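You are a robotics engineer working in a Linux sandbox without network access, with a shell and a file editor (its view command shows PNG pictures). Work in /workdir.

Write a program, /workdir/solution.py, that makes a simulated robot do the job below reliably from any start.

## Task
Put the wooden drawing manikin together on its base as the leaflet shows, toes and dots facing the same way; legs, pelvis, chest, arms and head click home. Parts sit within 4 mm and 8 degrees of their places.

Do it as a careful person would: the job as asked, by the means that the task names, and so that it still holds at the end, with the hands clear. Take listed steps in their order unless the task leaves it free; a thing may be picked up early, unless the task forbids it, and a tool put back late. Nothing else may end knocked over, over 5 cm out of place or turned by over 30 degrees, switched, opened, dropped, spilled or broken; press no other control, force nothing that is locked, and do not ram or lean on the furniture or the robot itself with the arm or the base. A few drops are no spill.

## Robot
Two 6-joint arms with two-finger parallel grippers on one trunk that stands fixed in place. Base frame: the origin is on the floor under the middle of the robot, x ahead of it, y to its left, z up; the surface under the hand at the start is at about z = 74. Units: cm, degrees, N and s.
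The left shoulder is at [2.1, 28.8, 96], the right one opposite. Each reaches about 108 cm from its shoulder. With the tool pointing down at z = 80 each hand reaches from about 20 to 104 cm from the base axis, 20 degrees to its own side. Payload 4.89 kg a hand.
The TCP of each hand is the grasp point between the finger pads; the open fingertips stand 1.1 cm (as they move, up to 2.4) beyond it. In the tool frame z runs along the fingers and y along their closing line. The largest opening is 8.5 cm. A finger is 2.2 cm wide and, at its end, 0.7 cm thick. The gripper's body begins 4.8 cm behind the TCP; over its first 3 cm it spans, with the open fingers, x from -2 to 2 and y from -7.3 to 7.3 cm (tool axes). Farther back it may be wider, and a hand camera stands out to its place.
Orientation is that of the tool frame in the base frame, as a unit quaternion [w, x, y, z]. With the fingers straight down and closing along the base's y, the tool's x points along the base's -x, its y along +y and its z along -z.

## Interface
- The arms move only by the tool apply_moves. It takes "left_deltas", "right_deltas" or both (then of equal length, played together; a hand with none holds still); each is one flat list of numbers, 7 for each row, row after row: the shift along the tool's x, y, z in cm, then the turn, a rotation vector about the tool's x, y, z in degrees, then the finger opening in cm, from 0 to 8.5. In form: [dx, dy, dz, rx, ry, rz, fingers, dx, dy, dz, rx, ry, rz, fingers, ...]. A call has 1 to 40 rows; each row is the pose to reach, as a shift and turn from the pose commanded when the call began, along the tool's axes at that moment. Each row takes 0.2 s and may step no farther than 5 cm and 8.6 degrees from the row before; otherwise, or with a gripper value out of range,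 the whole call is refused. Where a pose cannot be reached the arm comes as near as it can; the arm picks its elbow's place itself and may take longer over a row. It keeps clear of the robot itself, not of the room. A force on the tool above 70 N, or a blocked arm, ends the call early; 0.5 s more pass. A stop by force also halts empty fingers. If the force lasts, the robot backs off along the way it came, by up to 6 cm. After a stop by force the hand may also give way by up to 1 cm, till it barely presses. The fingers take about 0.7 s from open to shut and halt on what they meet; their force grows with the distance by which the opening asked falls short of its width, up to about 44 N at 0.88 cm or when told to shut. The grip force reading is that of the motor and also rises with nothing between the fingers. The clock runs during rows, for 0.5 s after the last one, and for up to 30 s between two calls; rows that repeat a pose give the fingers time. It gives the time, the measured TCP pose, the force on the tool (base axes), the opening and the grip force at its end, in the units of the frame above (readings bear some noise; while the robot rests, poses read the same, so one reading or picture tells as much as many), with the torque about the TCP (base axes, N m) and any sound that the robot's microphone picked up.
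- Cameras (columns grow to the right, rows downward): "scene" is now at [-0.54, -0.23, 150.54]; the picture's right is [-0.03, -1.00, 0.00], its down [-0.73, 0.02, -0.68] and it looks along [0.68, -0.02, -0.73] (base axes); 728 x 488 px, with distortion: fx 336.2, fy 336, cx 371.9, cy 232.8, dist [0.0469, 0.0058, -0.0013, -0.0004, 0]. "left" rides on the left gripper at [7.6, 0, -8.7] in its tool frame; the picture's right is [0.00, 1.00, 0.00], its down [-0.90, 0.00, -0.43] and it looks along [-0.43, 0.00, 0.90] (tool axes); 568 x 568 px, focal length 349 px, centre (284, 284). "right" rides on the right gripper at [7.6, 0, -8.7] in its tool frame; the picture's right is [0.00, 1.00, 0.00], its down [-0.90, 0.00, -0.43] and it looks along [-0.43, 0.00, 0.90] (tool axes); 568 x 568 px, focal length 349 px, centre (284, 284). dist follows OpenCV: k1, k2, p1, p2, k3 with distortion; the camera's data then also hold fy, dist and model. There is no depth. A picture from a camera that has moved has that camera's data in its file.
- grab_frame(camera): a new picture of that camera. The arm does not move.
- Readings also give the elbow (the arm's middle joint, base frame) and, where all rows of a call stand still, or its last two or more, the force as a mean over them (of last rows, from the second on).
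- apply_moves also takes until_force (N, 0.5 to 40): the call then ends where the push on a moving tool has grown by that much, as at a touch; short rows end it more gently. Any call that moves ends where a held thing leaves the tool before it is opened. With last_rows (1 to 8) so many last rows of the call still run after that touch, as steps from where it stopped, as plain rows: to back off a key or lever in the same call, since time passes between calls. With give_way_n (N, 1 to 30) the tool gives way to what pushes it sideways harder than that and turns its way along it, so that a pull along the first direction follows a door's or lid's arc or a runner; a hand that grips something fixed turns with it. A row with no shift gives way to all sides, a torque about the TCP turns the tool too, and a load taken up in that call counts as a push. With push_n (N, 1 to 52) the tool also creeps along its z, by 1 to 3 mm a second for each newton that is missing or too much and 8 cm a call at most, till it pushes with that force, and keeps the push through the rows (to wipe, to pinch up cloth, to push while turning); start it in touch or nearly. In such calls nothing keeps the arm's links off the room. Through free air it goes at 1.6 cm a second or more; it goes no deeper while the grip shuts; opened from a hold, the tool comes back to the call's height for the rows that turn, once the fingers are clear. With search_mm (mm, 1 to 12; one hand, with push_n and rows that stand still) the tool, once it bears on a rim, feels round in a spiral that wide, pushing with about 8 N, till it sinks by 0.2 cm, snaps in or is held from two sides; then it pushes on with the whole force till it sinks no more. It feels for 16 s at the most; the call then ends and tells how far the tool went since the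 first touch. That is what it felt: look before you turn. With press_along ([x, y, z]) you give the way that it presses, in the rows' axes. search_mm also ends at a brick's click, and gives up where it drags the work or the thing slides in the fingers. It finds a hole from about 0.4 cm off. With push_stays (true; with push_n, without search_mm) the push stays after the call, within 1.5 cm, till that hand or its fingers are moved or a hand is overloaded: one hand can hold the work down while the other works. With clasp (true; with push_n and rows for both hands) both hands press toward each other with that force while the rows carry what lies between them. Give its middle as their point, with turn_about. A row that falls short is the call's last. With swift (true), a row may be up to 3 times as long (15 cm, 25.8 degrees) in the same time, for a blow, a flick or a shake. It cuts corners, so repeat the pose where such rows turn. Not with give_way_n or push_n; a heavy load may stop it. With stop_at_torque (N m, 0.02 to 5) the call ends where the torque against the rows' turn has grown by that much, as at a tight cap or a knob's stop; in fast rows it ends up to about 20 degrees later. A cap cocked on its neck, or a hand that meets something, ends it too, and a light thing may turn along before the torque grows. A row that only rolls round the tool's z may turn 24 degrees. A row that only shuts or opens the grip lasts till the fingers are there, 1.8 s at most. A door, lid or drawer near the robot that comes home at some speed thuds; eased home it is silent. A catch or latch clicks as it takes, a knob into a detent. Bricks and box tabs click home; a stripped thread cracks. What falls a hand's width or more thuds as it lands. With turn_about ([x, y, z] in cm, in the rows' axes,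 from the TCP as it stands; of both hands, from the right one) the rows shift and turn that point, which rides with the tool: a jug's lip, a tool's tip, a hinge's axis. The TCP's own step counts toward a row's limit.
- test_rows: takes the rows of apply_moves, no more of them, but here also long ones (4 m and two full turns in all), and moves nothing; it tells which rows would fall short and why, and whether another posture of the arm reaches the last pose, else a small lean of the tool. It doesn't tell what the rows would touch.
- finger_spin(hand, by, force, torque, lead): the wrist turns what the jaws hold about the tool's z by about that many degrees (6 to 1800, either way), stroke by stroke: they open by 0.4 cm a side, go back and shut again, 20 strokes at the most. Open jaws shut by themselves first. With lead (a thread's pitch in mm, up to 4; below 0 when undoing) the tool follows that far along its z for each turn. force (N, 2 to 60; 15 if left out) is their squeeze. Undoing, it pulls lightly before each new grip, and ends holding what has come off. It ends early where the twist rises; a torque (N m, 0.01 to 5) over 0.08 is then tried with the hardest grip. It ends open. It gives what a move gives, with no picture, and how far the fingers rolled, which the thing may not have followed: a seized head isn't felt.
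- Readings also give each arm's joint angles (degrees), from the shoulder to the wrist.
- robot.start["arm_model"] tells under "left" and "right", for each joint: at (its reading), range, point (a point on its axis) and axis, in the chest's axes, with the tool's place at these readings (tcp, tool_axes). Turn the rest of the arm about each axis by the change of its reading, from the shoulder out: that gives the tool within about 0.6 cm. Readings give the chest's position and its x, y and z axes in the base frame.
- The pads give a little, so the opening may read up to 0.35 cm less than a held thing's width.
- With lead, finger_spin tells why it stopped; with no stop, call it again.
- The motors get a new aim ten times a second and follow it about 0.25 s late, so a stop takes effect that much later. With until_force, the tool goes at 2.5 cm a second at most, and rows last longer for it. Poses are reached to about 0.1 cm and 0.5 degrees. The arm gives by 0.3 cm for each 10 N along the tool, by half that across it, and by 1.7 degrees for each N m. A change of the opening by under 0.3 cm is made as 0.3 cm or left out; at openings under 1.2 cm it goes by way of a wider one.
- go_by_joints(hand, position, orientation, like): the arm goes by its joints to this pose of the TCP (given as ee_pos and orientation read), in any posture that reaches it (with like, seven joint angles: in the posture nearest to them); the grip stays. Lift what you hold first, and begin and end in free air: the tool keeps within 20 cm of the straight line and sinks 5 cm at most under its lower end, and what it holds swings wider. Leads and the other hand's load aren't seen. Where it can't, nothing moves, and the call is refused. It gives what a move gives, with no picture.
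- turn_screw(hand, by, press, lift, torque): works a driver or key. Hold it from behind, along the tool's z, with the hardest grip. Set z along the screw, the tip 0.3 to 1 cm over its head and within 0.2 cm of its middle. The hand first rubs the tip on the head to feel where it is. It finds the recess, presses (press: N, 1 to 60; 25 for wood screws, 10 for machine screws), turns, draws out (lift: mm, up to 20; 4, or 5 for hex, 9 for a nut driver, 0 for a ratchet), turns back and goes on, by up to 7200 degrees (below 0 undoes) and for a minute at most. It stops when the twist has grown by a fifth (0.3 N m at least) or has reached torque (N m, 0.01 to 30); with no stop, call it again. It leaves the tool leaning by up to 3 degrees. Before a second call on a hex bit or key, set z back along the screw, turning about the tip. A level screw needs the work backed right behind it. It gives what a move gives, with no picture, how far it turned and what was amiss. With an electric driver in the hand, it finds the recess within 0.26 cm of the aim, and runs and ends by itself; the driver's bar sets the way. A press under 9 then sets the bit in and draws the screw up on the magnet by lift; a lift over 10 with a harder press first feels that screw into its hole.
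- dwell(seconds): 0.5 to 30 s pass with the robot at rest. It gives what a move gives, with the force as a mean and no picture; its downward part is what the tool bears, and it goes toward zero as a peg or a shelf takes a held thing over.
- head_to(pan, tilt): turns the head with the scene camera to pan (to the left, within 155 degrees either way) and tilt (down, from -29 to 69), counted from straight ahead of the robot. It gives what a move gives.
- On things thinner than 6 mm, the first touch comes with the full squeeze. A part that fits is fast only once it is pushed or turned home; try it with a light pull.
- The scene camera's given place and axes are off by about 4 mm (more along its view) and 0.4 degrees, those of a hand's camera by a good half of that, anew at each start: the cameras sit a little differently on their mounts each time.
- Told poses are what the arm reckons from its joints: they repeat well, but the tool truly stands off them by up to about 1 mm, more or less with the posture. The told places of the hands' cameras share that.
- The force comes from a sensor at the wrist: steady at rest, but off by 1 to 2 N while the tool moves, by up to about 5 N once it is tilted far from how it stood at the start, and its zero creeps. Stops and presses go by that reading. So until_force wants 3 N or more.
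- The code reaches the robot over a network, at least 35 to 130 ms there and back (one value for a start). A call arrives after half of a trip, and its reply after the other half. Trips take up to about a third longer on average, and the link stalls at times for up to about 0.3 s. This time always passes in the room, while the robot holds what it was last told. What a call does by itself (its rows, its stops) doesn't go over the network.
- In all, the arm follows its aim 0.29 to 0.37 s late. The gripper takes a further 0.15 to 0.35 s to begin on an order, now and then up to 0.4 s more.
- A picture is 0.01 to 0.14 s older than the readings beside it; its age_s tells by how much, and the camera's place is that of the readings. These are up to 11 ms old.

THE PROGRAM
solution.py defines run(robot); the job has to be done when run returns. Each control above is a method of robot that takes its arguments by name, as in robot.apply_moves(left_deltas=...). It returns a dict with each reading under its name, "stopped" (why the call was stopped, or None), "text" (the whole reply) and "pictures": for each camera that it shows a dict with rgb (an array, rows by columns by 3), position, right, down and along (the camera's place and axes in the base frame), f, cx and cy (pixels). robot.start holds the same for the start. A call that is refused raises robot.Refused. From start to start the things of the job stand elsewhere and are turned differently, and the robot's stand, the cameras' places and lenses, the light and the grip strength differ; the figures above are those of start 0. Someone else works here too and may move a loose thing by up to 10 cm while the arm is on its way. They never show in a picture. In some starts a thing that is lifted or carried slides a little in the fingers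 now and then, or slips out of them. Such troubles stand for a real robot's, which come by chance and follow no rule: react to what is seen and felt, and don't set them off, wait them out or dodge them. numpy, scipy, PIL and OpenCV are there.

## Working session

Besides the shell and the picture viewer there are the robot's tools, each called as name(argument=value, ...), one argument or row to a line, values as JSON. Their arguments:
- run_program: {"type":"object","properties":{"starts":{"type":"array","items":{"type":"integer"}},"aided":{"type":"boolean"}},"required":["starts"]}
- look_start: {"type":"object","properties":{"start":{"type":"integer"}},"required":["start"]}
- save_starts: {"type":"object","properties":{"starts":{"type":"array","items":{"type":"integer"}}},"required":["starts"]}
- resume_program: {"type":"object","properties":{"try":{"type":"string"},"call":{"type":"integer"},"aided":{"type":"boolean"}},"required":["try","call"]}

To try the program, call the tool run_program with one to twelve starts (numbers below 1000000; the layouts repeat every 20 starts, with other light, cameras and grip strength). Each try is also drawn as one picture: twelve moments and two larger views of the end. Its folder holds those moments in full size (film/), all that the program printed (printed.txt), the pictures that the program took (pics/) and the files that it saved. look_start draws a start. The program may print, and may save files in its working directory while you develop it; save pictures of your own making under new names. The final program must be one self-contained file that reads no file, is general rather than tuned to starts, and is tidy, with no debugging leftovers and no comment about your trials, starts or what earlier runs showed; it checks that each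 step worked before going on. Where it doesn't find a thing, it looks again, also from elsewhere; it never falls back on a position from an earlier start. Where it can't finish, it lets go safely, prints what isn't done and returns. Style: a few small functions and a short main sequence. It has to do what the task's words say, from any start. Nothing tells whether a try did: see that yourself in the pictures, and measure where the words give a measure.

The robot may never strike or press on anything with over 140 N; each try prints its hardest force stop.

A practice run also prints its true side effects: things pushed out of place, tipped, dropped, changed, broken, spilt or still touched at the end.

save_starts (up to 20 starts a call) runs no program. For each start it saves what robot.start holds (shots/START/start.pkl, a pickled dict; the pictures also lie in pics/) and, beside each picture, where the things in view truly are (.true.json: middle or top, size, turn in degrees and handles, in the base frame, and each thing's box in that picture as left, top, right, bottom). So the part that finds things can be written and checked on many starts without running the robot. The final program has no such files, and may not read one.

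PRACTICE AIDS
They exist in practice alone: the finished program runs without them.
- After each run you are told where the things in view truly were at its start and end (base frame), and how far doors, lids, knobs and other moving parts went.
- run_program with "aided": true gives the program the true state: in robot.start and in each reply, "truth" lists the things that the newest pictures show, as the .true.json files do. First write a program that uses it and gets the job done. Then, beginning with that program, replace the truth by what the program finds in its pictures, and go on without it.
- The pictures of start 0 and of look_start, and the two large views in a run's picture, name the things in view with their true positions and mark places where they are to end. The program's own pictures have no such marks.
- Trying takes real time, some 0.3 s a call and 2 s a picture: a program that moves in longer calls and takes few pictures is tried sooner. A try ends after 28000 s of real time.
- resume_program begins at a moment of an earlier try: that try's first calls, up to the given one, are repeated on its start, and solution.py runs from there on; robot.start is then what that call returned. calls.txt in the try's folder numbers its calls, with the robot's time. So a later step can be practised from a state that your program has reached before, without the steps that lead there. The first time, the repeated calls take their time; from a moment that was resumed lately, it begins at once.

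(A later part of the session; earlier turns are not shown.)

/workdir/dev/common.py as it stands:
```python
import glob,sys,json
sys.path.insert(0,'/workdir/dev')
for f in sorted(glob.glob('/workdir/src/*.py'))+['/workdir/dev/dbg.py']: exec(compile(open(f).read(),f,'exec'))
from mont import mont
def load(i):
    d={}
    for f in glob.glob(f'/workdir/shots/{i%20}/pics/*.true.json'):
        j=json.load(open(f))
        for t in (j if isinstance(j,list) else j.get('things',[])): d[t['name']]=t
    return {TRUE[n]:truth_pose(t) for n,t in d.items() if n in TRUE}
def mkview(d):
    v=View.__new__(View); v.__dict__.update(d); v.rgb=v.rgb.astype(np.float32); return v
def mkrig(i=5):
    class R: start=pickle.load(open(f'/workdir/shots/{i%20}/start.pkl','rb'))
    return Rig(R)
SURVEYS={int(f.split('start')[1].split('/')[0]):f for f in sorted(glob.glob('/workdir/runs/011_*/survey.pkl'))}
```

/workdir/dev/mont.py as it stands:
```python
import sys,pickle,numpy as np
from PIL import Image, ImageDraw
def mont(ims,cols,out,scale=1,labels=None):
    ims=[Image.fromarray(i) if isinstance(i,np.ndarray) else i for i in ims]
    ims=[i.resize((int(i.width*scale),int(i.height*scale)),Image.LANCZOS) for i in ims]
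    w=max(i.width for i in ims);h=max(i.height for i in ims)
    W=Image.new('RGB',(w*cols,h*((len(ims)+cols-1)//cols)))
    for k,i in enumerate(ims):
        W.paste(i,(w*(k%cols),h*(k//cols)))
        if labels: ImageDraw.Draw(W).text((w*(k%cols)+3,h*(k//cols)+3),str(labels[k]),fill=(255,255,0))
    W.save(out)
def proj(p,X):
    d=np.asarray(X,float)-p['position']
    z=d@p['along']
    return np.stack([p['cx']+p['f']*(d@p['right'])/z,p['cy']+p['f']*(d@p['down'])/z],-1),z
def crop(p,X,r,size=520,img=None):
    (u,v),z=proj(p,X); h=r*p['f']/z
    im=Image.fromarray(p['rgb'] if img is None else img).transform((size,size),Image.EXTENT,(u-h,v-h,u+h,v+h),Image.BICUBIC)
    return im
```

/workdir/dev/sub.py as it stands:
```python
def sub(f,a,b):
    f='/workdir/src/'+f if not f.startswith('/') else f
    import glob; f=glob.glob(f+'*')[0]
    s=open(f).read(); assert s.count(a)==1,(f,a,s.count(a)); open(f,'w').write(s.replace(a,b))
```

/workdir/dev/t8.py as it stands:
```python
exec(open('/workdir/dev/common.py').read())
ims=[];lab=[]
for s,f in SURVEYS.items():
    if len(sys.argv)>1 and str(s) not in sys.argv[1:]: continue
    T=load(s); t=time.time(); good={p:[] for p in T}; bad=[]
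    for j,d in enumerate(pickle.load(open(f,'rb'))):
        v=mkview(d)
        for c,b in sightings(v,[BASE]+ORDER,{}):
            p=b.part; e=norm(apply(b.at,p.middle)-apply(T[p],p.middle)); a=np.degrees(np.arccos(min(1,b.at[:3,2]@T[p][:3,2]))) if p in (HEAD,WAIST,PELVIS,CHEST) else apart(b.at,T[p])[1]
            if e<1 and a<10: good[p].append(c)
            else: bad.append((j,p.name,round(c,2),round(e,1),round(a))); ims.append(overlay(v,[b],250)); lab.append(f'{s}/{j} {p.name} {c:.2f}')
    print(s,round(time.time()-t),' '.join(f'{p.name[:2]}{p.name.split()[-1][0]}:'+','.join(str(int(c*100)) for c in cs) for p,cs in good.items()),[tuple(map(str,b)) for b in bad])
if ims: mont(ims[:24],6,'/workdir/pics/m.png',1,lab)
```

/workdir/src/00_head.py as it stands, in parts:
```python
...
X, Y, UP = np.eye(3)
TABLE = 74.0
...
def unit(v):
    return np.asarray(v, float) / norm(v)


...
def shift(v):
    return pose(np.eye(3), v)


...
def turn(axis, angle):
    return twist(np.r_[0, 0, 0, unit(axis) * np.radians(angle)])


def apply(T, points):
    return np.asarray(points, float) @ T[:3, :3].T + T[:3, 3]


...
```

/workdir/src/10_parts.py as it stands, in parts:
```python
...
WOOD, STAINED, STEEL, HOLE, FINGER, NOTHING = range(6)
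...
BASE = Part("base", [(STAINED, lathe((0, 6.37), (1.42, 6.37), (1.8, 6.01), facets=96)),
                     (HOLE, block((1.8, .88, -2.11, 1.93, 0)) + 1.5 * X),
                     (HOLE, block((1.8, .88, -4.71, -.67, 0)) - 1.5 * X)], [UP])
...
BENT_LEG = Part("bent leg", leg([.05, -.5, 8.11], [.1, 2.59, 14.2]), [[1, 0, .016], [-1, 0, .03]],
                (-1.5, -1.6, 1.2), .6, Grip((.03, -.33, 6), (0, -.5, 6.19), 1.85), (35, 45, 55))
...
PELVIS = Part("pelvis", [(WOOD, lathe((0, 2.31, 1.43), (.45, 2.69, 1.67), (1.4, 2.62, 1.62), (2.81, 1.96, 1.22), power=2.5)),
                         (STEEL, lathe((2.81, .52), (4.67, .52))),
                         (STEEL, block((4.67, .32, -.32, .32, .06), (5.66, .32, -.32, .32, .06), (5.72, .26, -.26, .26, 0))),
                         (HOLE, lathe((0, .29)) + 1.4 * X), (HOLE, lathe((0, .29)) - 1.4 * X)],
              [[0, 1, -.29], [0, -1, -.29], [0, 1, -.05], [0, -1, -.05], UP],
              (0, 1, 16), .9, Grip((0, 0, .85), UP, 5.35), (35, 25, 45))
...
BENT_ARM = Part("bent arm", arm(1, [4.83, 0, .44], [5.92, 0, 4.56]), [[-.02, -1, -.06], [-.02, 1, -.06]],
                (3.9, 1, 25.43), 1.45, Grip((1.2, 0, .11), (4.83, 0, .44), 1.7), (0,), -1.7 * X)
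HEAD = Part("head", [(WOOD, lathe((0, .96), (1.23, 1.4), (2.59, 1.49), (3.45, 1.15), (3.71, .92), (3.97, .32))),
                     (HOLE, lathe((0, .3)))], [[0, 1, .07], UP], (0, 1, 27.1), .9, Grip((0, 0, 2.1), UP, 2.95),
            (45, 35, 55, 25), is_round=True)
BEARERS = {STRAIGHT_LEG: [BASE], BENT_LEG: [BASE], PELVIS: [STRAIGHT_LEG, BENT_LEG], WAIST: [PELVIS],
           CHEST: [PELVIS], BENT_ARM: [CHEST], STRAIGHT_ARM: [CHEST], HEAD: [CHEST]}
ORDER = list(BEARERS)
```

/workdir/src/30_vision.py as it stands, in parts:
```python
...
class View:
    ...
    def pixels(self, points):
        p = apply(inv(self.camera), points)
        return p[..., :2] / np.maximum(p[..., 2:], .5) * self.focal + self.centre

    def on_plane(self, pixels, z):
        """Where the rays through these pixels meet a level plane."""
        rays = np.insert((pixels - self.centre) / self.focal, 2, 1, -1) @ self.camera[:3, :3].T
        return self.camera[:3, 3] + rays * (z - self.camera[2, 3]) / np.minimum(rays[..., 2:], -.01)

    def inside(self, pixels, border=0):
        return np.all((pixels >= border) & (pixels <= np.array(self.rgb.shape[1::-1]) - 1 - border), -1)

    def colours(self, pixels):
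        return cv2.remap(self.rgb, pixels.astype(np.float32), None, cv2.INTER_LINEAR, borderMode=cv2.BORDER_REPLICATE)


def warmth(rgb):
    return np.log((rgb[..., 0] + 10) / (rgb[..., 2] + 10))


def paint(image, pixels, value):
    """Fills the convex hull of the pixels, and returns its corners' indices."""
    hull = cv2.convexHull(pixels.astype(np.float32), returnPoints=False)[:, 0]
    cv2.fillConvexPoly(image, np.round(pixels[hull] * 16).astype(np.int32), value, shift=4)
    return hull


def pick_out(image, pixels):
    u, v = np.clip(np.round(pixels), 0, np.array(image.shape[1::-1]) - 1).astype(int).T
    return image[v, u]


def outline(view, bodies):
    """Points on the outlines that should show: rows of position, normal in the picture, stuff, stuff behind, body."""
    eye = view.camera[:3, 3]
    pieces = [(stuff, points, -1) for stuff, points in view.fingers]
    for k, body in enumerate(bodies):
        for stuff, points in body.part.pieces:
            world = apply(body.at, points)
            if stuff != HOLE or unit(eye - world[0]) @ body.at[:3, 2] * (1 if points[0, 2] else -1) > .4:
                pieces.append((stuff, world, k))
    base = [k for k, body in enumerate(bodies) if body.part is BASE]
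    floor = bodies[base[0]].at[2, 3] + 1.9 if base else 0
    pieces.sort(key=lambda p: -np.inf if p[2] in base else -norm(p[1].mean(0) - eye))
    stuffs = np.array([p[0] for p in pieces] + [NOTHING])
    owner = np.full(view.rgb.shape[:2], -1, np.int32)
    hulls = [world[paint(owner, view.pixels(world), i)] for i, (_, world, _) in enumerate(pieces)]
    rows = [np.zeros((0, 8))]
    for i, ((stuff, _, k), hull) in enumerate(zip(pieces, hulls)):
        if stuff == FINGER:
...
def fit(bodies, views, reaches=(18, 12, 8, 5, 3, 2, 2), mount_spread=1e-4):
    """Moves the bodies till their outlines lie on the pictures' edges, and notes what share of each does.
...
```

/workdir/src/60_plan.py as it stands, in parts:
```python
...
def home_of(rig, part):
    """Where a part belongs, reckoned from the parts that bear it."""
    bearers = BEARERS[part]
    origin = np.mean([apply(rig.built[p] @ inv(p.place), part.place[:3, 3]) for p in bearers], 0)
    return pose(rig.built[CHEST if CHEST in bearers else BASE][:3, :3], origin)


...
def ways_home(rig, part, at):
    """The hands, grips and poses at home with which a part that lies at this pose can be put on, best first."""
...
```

View /workdir/pics/m2.png

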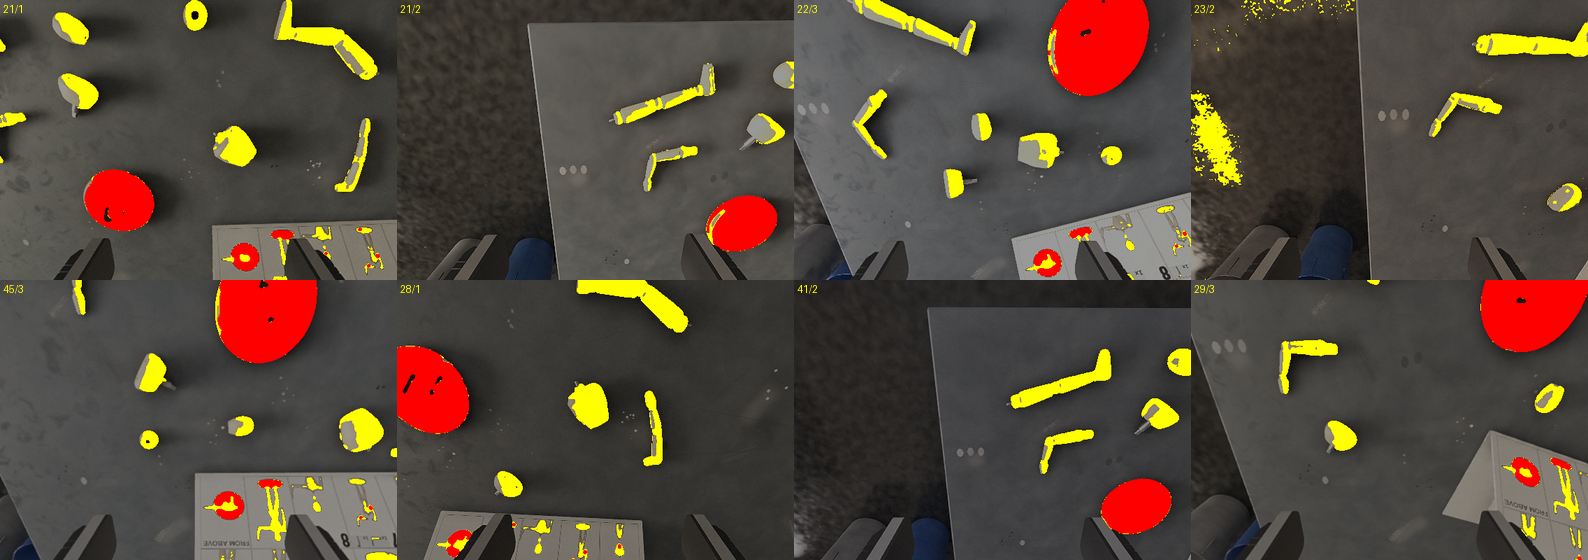

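```bash
cd /workdir; cat > src/50_find.py <<'E'


# ---------------------------------------------------------------- finding things

LYING = (1, 1, .15, 3, 3, 15)
STANDING = (.5, .5, .1, 1, 1, 3)


def wood_masks(view):
    """The pixels of pale wood and of stained wood, told by their tint against what lies round them."""
    ground = cv2.medianBlur(view.rgb[4::8, 4::8].astype(np.uint8), 35)
    ground = cv2.resize(ground, view.rgb.shape[1::-1]).astype(np.float32)
    r, g, b = np.log((cv2.GaussianBlur(view.rgb, (0, 0), .8) + 10) / (ground + 10)).transpose(2, 0, 1)
    stained = cv2.medianBlur(((r - b > .25) & (r - g > .08 + .5 * (g - b))).astype(np.uint8), 7) > 0
    return (r - b + .5 * g > .26) & ~stained, stained


def patches(mask):
    solid = cv2.morphologyEx(mask.astype(np.uint8), cv2.MORPH_OPEN, None)
    count, labels, stats, _ = cv2.connectedComponentsWithStats(solid)
    return [labels == k for k in range(1, count) if stats[k, cv2.CC_STAT_AREA] > 150]


def cover(view, pieces, at=np.eye(4), grow=0):
    """The pixels in which these pieces show, without their pins and holes."""
    image = np.zeros(view.rgb.shape[:2], np.uint8)
    for stuff, points in view.facing(pieces, at):
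        if stuff != STEEL:
            paint(image, view.pixels(points), int(stuff != HOLE))
    return cv2.dilate(image, None, iterations=grow) > 0


def guesses(view, patch, parts):
    """The parts and resting poses whose shapes are most like a patch of the picture."""
    centre = np.argwhere(patch).mean(0)[::-1]
    spot = view.on_plane(centre, TABLE + 1.2)
    scale = 5 * apply(inv(view.camera), spot)[2] / view.focal
    image = cv2.warpAffine(patch.astype(np.float32), np.c_[np.eye(2) * scale, 80 - centre * scale], (160, 160))
    ranked = []
    for part, rest in ((part, rest) for part in parts for rest in part.rests):
        half, tries = int(part.radius * 6.5) + 3, []
        for yaw in range(0, 360, 12):
            at = shift(spot - 1.2 * UP) @ turn(UP, yaw) @ rest
            shape = np.zeros((2 * half, 2 * half), np.float32)
            for points in (points for stuff, points in part.pieces if stuff != STEEL):
                paint(shape, (view.pixels(apply(at, points)) - centre) * scale + half, 1)
            if not .25 < shape.sum() / (image.sum() + 1) < 2:
                break
            _, shared, _, corner = cv2.minMaxLoc(cv2.matchTemplate(image, shape, cv2.TM_CCORR))
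            moved = view.on_plane(centre + (np.array(corner) + half - 80) / scale, spot[2]) - spot
            tries.append((shared / (shape.sum() + image.sum() - shared), part, shift(moved) @ at))
        ranked += [b for a, b, c in zip(tries[-1:] + tries, tries, tries[1:] + tries) if b[0] >= max(a[0], c[0])]
    ranked.sort(key=lambda guess: -guess[0])
    return [(part, at) for k, (_, part, at) in enumerate(ranked)
            if sum(p is part and np.allclose(T[2], at[2]) for _, p, T in ranked[:k]) < 2][:10]


def sight_parts(view, parts, standing):
    """Which of these parts lie where in a picture, as (certainty, body); the standing parts are passed over."""
    taken = [cover(view, part.pieces, at, 4) for part, at in standing.items() if part is not BASE]
    todo, found = patches(wood_masks(view)[0] & ~np.any(taken + [cover(view, view.fingers)], 0)), []
    while todo:
        patch, rated = todo.pop(), []
        for body in (Body(part, at, LYING) for part, at in guesses(view, patch, parts)):
            fit([body], [view], (8, 5, 3, 2, 2))
            shape = cover(view, body.part.pieces, body.at)
            rated.append((body.match ** .5 * (shape & patch).sum() / (shape | patch).sum(), body))
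        certainty, body = max(rated, key=lambda pair: pair[0], default=(0, None))
        if certainty > .4 and body.match > .55:
            found.append((certainty, body))
            todo += patches(patch & ~cover(view, body.part.pieces, body.at, 2))
    return found


def sight_base(view, standing):
    """Where a picture shows the base, as (certainty, body): empty pockets are dark, and the legs on it are pale."""
    legs = [part for part in BEARERS[PELVIS] if part in standing]
    pale = np.vstack([np.zeros((0, 3))] + [apply(part.place, part.skin[::20]) for part in legs])
    dark = np.reshape([part.place[:3, 3] + [0, y, .6] for part in BEARERS[PELVIS] if part not in legs
                       for y in np.linspace(-2.8, .6, 12)], (-1, 3))
    found = []
    for patch in patches(wood_masks(view)[1]):
        for _, at in guesses(view, patch, [BASE])[:1]:
            body = Body(BASE, at, STANDING)
            fit([body], [view])
            at = max((body.at @ turn(UP, yaw) for yaw in range(0, 360, 3)),
                     key=lambda T: np.subtract(*(pick_out(view.rgb, view.pixels(apply(T, p))).sum() for p in (pale, dark))))
            bodies = [Body(part, at @ part.place, STANDING) for part in {BASE: at, **standing}]
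            fit(bodies, [view], (5, 3, 2, 2))
            shape = cover(view, BASE.pieces[:1], at)
            whole = view.inside(view.pixels(apply(at, BASE.skin))).mean()
            found.append((bodies[0].match ** .5 * whole * (shape & patch).sum() / (shape | patch).sum(), bodies[0]))
    return found
E
python3 - <<'E'
import sys; sys.path.insert(0,'/workdir/dev')
from sub import sub
sub('30','''    for k, body in enumerate(bodies):
        for stuff, points in body.part.pieces:
            world = apply(body.at, points)
            if stuff != HOLE or unit(eye - world[0]) @ body.at[:3, 2] * (1 if points[0, 2] else -1) > .4:
                pieces.append((stuff, world, k))
''','''    pieces += [(*piece, k) for k, body in enumerate(bodies) for piece in view.facing(body.part.pieces, body.at)]
''')
sub('30','''    def colours(self''','''    def facing(self, pieces, at):
        """The pieces of a part at this pose, without the holes that are turned away."""
        eye = apply(inv(at), self.camera[:3, 3])
        return [(stuff, apply(at, points)) for stuff, points in pieces
                if stuff != HOLE or unit(eye - points[0])[2] * (1 if points[0, 2] else -1) > .4]

    def colours(self''')
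sub('30','''    return np.log((rgb[..., 0] + 10) / (rgb[..., 2] + 10))
''','''    return np.log(rgb + 10) @ [1, .25, -1]
''')
sub('/workdir/dev/t8.py','sightings(v,[BASE]+ORDER,{})','sight_parts(v,ORDER,{})+[x for x in sight_base(v,{}) if x[0]>.4]')
sub('/workdir/dev/t8.py','a<10','a<(20 if p is HEAD else 10)')
E
python3 dev/t8.py &
cat > dev/t3.py <<'E'
exec(open('/workdir/dev/common.py').read())
rig=mkrig()
for face in (-105,-112,-120):
 for bx,by in product((64,70,75,80),(-10,0,12)):
    rig.built={BASE:shift([bx,by,74])@turn(UP,face+90)}; o=[]
    for part in ORDER:
        at=shift(74*UP)@part.rests[part is BENT_LEG]; w=next(ways_home(rig,part,at),None)
        if w: o.append('%s%2.0f'%(w[0][0],np.degrees(np.arcsin(-(w[2]@w[1])[2,2])) if part is not BENT_ARM else np.degrees(np.arccos(-(at@w[1])[2,2]))))
        else: o.append(' - ')
        rig.built[part]=home_of(rig,part)
    print(face,bx,by,*o)
E
python3 dev/t3.py > /tmp/t3.txt; wait; cat /tmp/t3.txt
```

```text
20 19 bab: wab:82,82,84 stl: bel:95 pep:92,87 chc:90,97,97 sta:93,96,96 bea:96 heh:97,95 [('0', 'head', '0.41', '90.4', '52'), ('1', 'pelvis', '0.9', '2.0', '106')]
21 19 bab:94,82,89 wab:84,87,91 stl:81,85 bel:94,95 pep:86,66,84 chc:89,96,96 sta:92,95 bea:79 heh:87,83,96 [('0', 'pelvis', '0.43', '55.6', '106'), ('0', 'head', '0.44', '92.7', '27')]
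22 23 bab:88,83 wab:79,82,84 stl:95,92 bel:90 pep:68,85,84 chc:96,92 sta:84,91 bea:93,74 heh:71,96,90 [('0', 'straight leg', '0.57', '109.7', '111'), ('0', 'waist ball', '0.54', '30.3', '91'), ('1', 'waist ball', '0.53', '58.6', '90'), ('1', 'head', '0.49', '52.1', '171'), ('1', 'chest', '0.6', '2.0', '87'), ('2', 'chest', '0.59', '72.6', '83')]
23 21 bab: wab:87,92 stl:94 bel:96 pep:70,93,93,89 chc:91,95,96 sta:96,95 bea:95,87 heh:81,95,94 [('1', 'base', '0.4', '0.2', '31'), ('2', 'head', '0.48', '83.3', '86')]
24 19 bab:55,96,94 wab:80 stl:95 bel:95 pep:82,87,91 chc:85,94,96 sta:93,93 bea:96,90 heh:93,85 [('0', 'chest', '0.68', '61.6', '43'), ('2', 'chest', '0.52', '83.7', '49')]
26 16 bab:94,99,99 wab:85,88 stl:94 bel:95 pep:93,85,91 chc:98 sta:96,97 bea:95,93 heh: [('0', 'straight leg', '0.54', '115.0', '87')]
27 13 bab:97,53,93 wab:86,81 stl: bel:93 pep: chc:95,97,95 sta:92,93 bea:94 heh:94,96,96 []
28 18 bab:79,95,95 wab: stl:92 bel:93,95 pep:90,87,91 chc:91,97,95 sta:91,95,92 bea:94 heh:96 [('1', 'waist ball', '0.8', '63.6', '90'), ('1', 'base', '0.41', '73.8', '22'), ('3', 'head', '0.49', '59.6', '170'), ('3', 'pelvis', '0.59', '38.8', '136')]
29 18 bab:72,64,44 wab: stl:96 bel: pep:89,90,92 chc:97 sta:96,97 bea:96,95 heh:89,96,98 [('0', 'bent arm', '0.46', '114.5', '125')]
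41 18 bab:54,96,98,93 wab:86,90,90 stl:95,94 bel:96,96 pep:89,87,92 chc:96,98,96 sta:96,97 bea:95,94 heh:96,98,99 [('0', 'head', '0.59', '92.4', '26')]
45 13 bab:71,72 wab:73,85,80 stl: bel:94 pep:77,92,93 chc:88,96,95 sta:90,96 bea:95 heh:85,93,97 [('1', 'waist ball', '0.51', '52.1', '89')]
48 17 bab:71,98,98 wab: stl:95 bel:88,91 pep:88,86,88 chc:89,95,98 sta:89,91,95 bea:94 heh:97 [('2', 'chest', '0.53', '25.7', '75')]
-105 64 -10 l46 l37 l34 l50 l45 r30 r27 l44
-105 64 0 l46 l37 l34 l50 l45 r35 r27 l44
-105 64 12 l46 l37 l34 l50 l45 r10 r27 l44
-105 70 -10 l46 l37 l34 l50 l45 r30 r27 l44
-105 70 0 l46 l37 l34 l50 l45 r35 r27 l44
-105 70 12 l46 l37 l34 l50 l45 r 5 r27 l44
-105 75 -10 l46 l37 l34 l50 l45 r25 r27 l44
-105 75 0 l46 l37 l34 l50 l45 r 0 r27 l44
-105 75 12 l46 l37 l34 l50 l45 r 5 r27 l44
-105 80 -10 l46 l37 l34 l50 l45 r10 r27 l44
-105 80 0 l46 l37 l34 l50 l45 r 0 r27 l44
-105 80 12 l46 l37 l34 l50 l45 r 5 r27 l44
-112 64 -10 l46 l37 l34 r50 l45 r30 r27 l44
-112 64 0 l46 l37 l34 r50 l45 r40 r27 l44
-112 64 12 l46 l37 l34 r50 l45 r15 r27 l44
-112 70 -10 l46 l37 l34 r50 l45 r35 r27 l44
-112 70 0 l46 l37 l34 r50 l45 r40 r27 l44
-112 70 12 l46 l37 l34 r50 l45 r15 r27 l44
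-112 75 -10 l46 l37 l34 r50 l45 r35 r27 l44
-112 75 0 l46 l37 l34 r50 l45 r 5 r27 l44
-112 75 12 l46 l37 l34 r50 l45 r15 r27 l44
-112 80 -10 l46 l37 l34 r50 l35 r 5 r27 l44
-112 80 0 l46 l37 l34 r50 l45 r 5 r27 l44
-112 80 12 l46 l37 l34 r50 l45 r15 r27 l44
-120 64 -10 l46 l37 l34 r50 l45 r40 r27 l44
-120 64 0 l46 l37 l34 r50 l45 r10 r27 l44
-120 64 12 l46 l37 l34 r50 l45 r20 r27 l44
-120 70 -10 l46 l37 l34 r50 l45 r40 r27 l44
-120 70 0 l46 l37 l34 r50 l45 r10 r27 l44
-120 70 12 l46 l37 l34 r50 l45 r20 r27 l44
-120 75 -10 l46 l37 l34 r50 l45 r40 r27 l44
-120 75 0 l46 l37 l34 r50 l45 r10 r27 l44
-120 75 12 l46 l37 l34 r50 l45 r20 r27 l44
-120 80 -10 l46 l37  -  r50  -  r 5 r27 l44
-120 80 0 l46 l37 l44 r50  -  r10 r27 l44
-120 80 12 l46 l37 l34 r50 l50 r20 r27 l44
```

```bash
cd /workdir; python3 - <<'E'
import sys; sys.path.insert(0,'/workdir/dev')
from sub import sub
sub('50','''def patches(mask):''','''def paper_mask(view):
    """The pixels of large white sheets, with the drawings on them."""
    darkest = cv2.GaussianBlur(view.rgb, (0, 0), 1).min(2)
    white = (darkest > 1.55 * np.median(darkest[:400:4, ::4])) & (warmth(view.rgb) < np.median(warmth(view.rgb)) + .32)
    filled = cv2.morphologyEx(white.astype(np.uint8), cv2.MORPH_CLOSE, None, iterations=2)
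    cv2.drawContours(filled, cv2.findContours(filled, cv2.RETR_EXTERNAL, cv2.CHAIN_APPROX_SIMPLE)[0], -1, 1, -1)
    return cv2.morphologyEx(filled, cv2.MORPH_OPEN, None, iterations=int(1000 / (view.camera[2, 3] - TABLE))) > 0


def patches(mask):''')
sub('50','''np.any(taken + [cover(view, view.fingers)], 0)''','''np.any(taken + [cover(view, view.fingers), paper_mask(view)], 0)''')
sub('50','''            rated.append((body.match ** .5 * (shape & patch).sum() / (shape | patch).sum(), body))''',
'''            steepness = unit(view.camera[:3, 3] - body.guess[:3, 3])[2]
            rated.append(((body.match * steepness) ** .5 * (shape & patch).sum() / (shape | patch).sum(), body))''')
E
python3 dev/t8.py & cat > dev/t9.py <<'E'
exec(open('/workdir/dev/common.py').read())
ims=[];lab=[]
for s,j in ((21,1),(21,2),(22,0),(22,3),(24,0),(45,3),(28,1),(28,3),(29,3),(23,3)):
    v=mkview(pickle.load(open(SURVEYS[s],'rb'))[j]); a,b=wood_masks(v); im=(v.rgb*.7).astype(np.uint8); im[a]=(255,255,0); im[b]=(255,0,0); im[paper_mask(v),2]=255; ims.append(im); lab.append(f'{s}/{j}')
mont(ims,5,'/workdir/pics/m2.png',.55,lab)
E
python3 dev/t9.py; wait
```

```text
20 17 bab: wab:74,78,73 stl: bel:90 pep:88,86 chc:77,94,93 sta:88,95,88 bea:96 heh:93,87 [('1', 'pelvis', '0.8', '2.0', '106')]
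21 18 bab:94,82,89 wab:77,87,86 stl:80,82 bel:93,90 pep:81,60,84 chc:80,93,86 sta:86,84 bea:76 heh:83,75,95 []
22 24 bab:88,83 wab:69,79,77 stl:92,90 bel:89 pep:60,74,79 chc:81,88 sta:80,85 bea:89,70 heh:66,86,89 [('1', 'chest', '0.57', '2.0', '87'), ('2', 'chest', '0.41', '72.6', '83')]
23 19 bab: wab:85,83 stl:90 bel:95 pep:58,87,77,84 chc:81,90,83 sta:92,87 bea:92,85 heh:70,91,87 [('1', 'base', '0.4', '0.2', '31')]
24 16 bab:55,96,94 wab:79 stl:94 bel:93 pep:73,74,85 chc:75,90,85 sta:88,83 bea:93,87 heh:92,77 []
26 19 bab:94,99,99 wab:83,86 stl:92 bel:93 pep:89,76,91 chc:97 sta:94,87 bea:90,89 heh: [('3', 'waist ball', '0.43', '29.9', '90')]
27 17 bab:97,53,93 wab:83,80 stl: bel:88 pep: chc:88,81,90 sta:87,90 bea:94 heh:84,87,93 []
28 18 bab:79,95,95 wab: stl:92 bel:88,95 pep:79,72,83 chc:81,96,89 sta:84,91,81 bea:86 heh:94 [('1', 'base', '0.41', '73.8', '22'), ('3', 'pelvis', '0.55', '38.8', '136')]
29 19 bab:72,64,44 wab: stl:93 bel: pep:77,82,87 chc:93 sta:95,92 bea:93,92 heh:82,95,89 []
41 18 bab:54,96,98,93 wab:79,89,85 stl:93,91 bel:95,92 pep:84,78,91 chc:86,95,85 sta:89,86 bea:88,90 heh:92,88,98 []
45 16 bab:71,72 wab:64,77,76 stl: bel:93 pep:69,86,92 chc:80,92,84 sta:85,90 bea:93 heh:80,80,94 [('0', 'head', '0.49', '38.1', '13'), ('1', 'waist ball', '0.48', '52.1', '89')]
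48 19 bab:71,98,98 wab: stl:94 bel:83,90 pep:78,71,80 chc:79,93,92 sta:82,87,83 bea:86 heh:96 []
```

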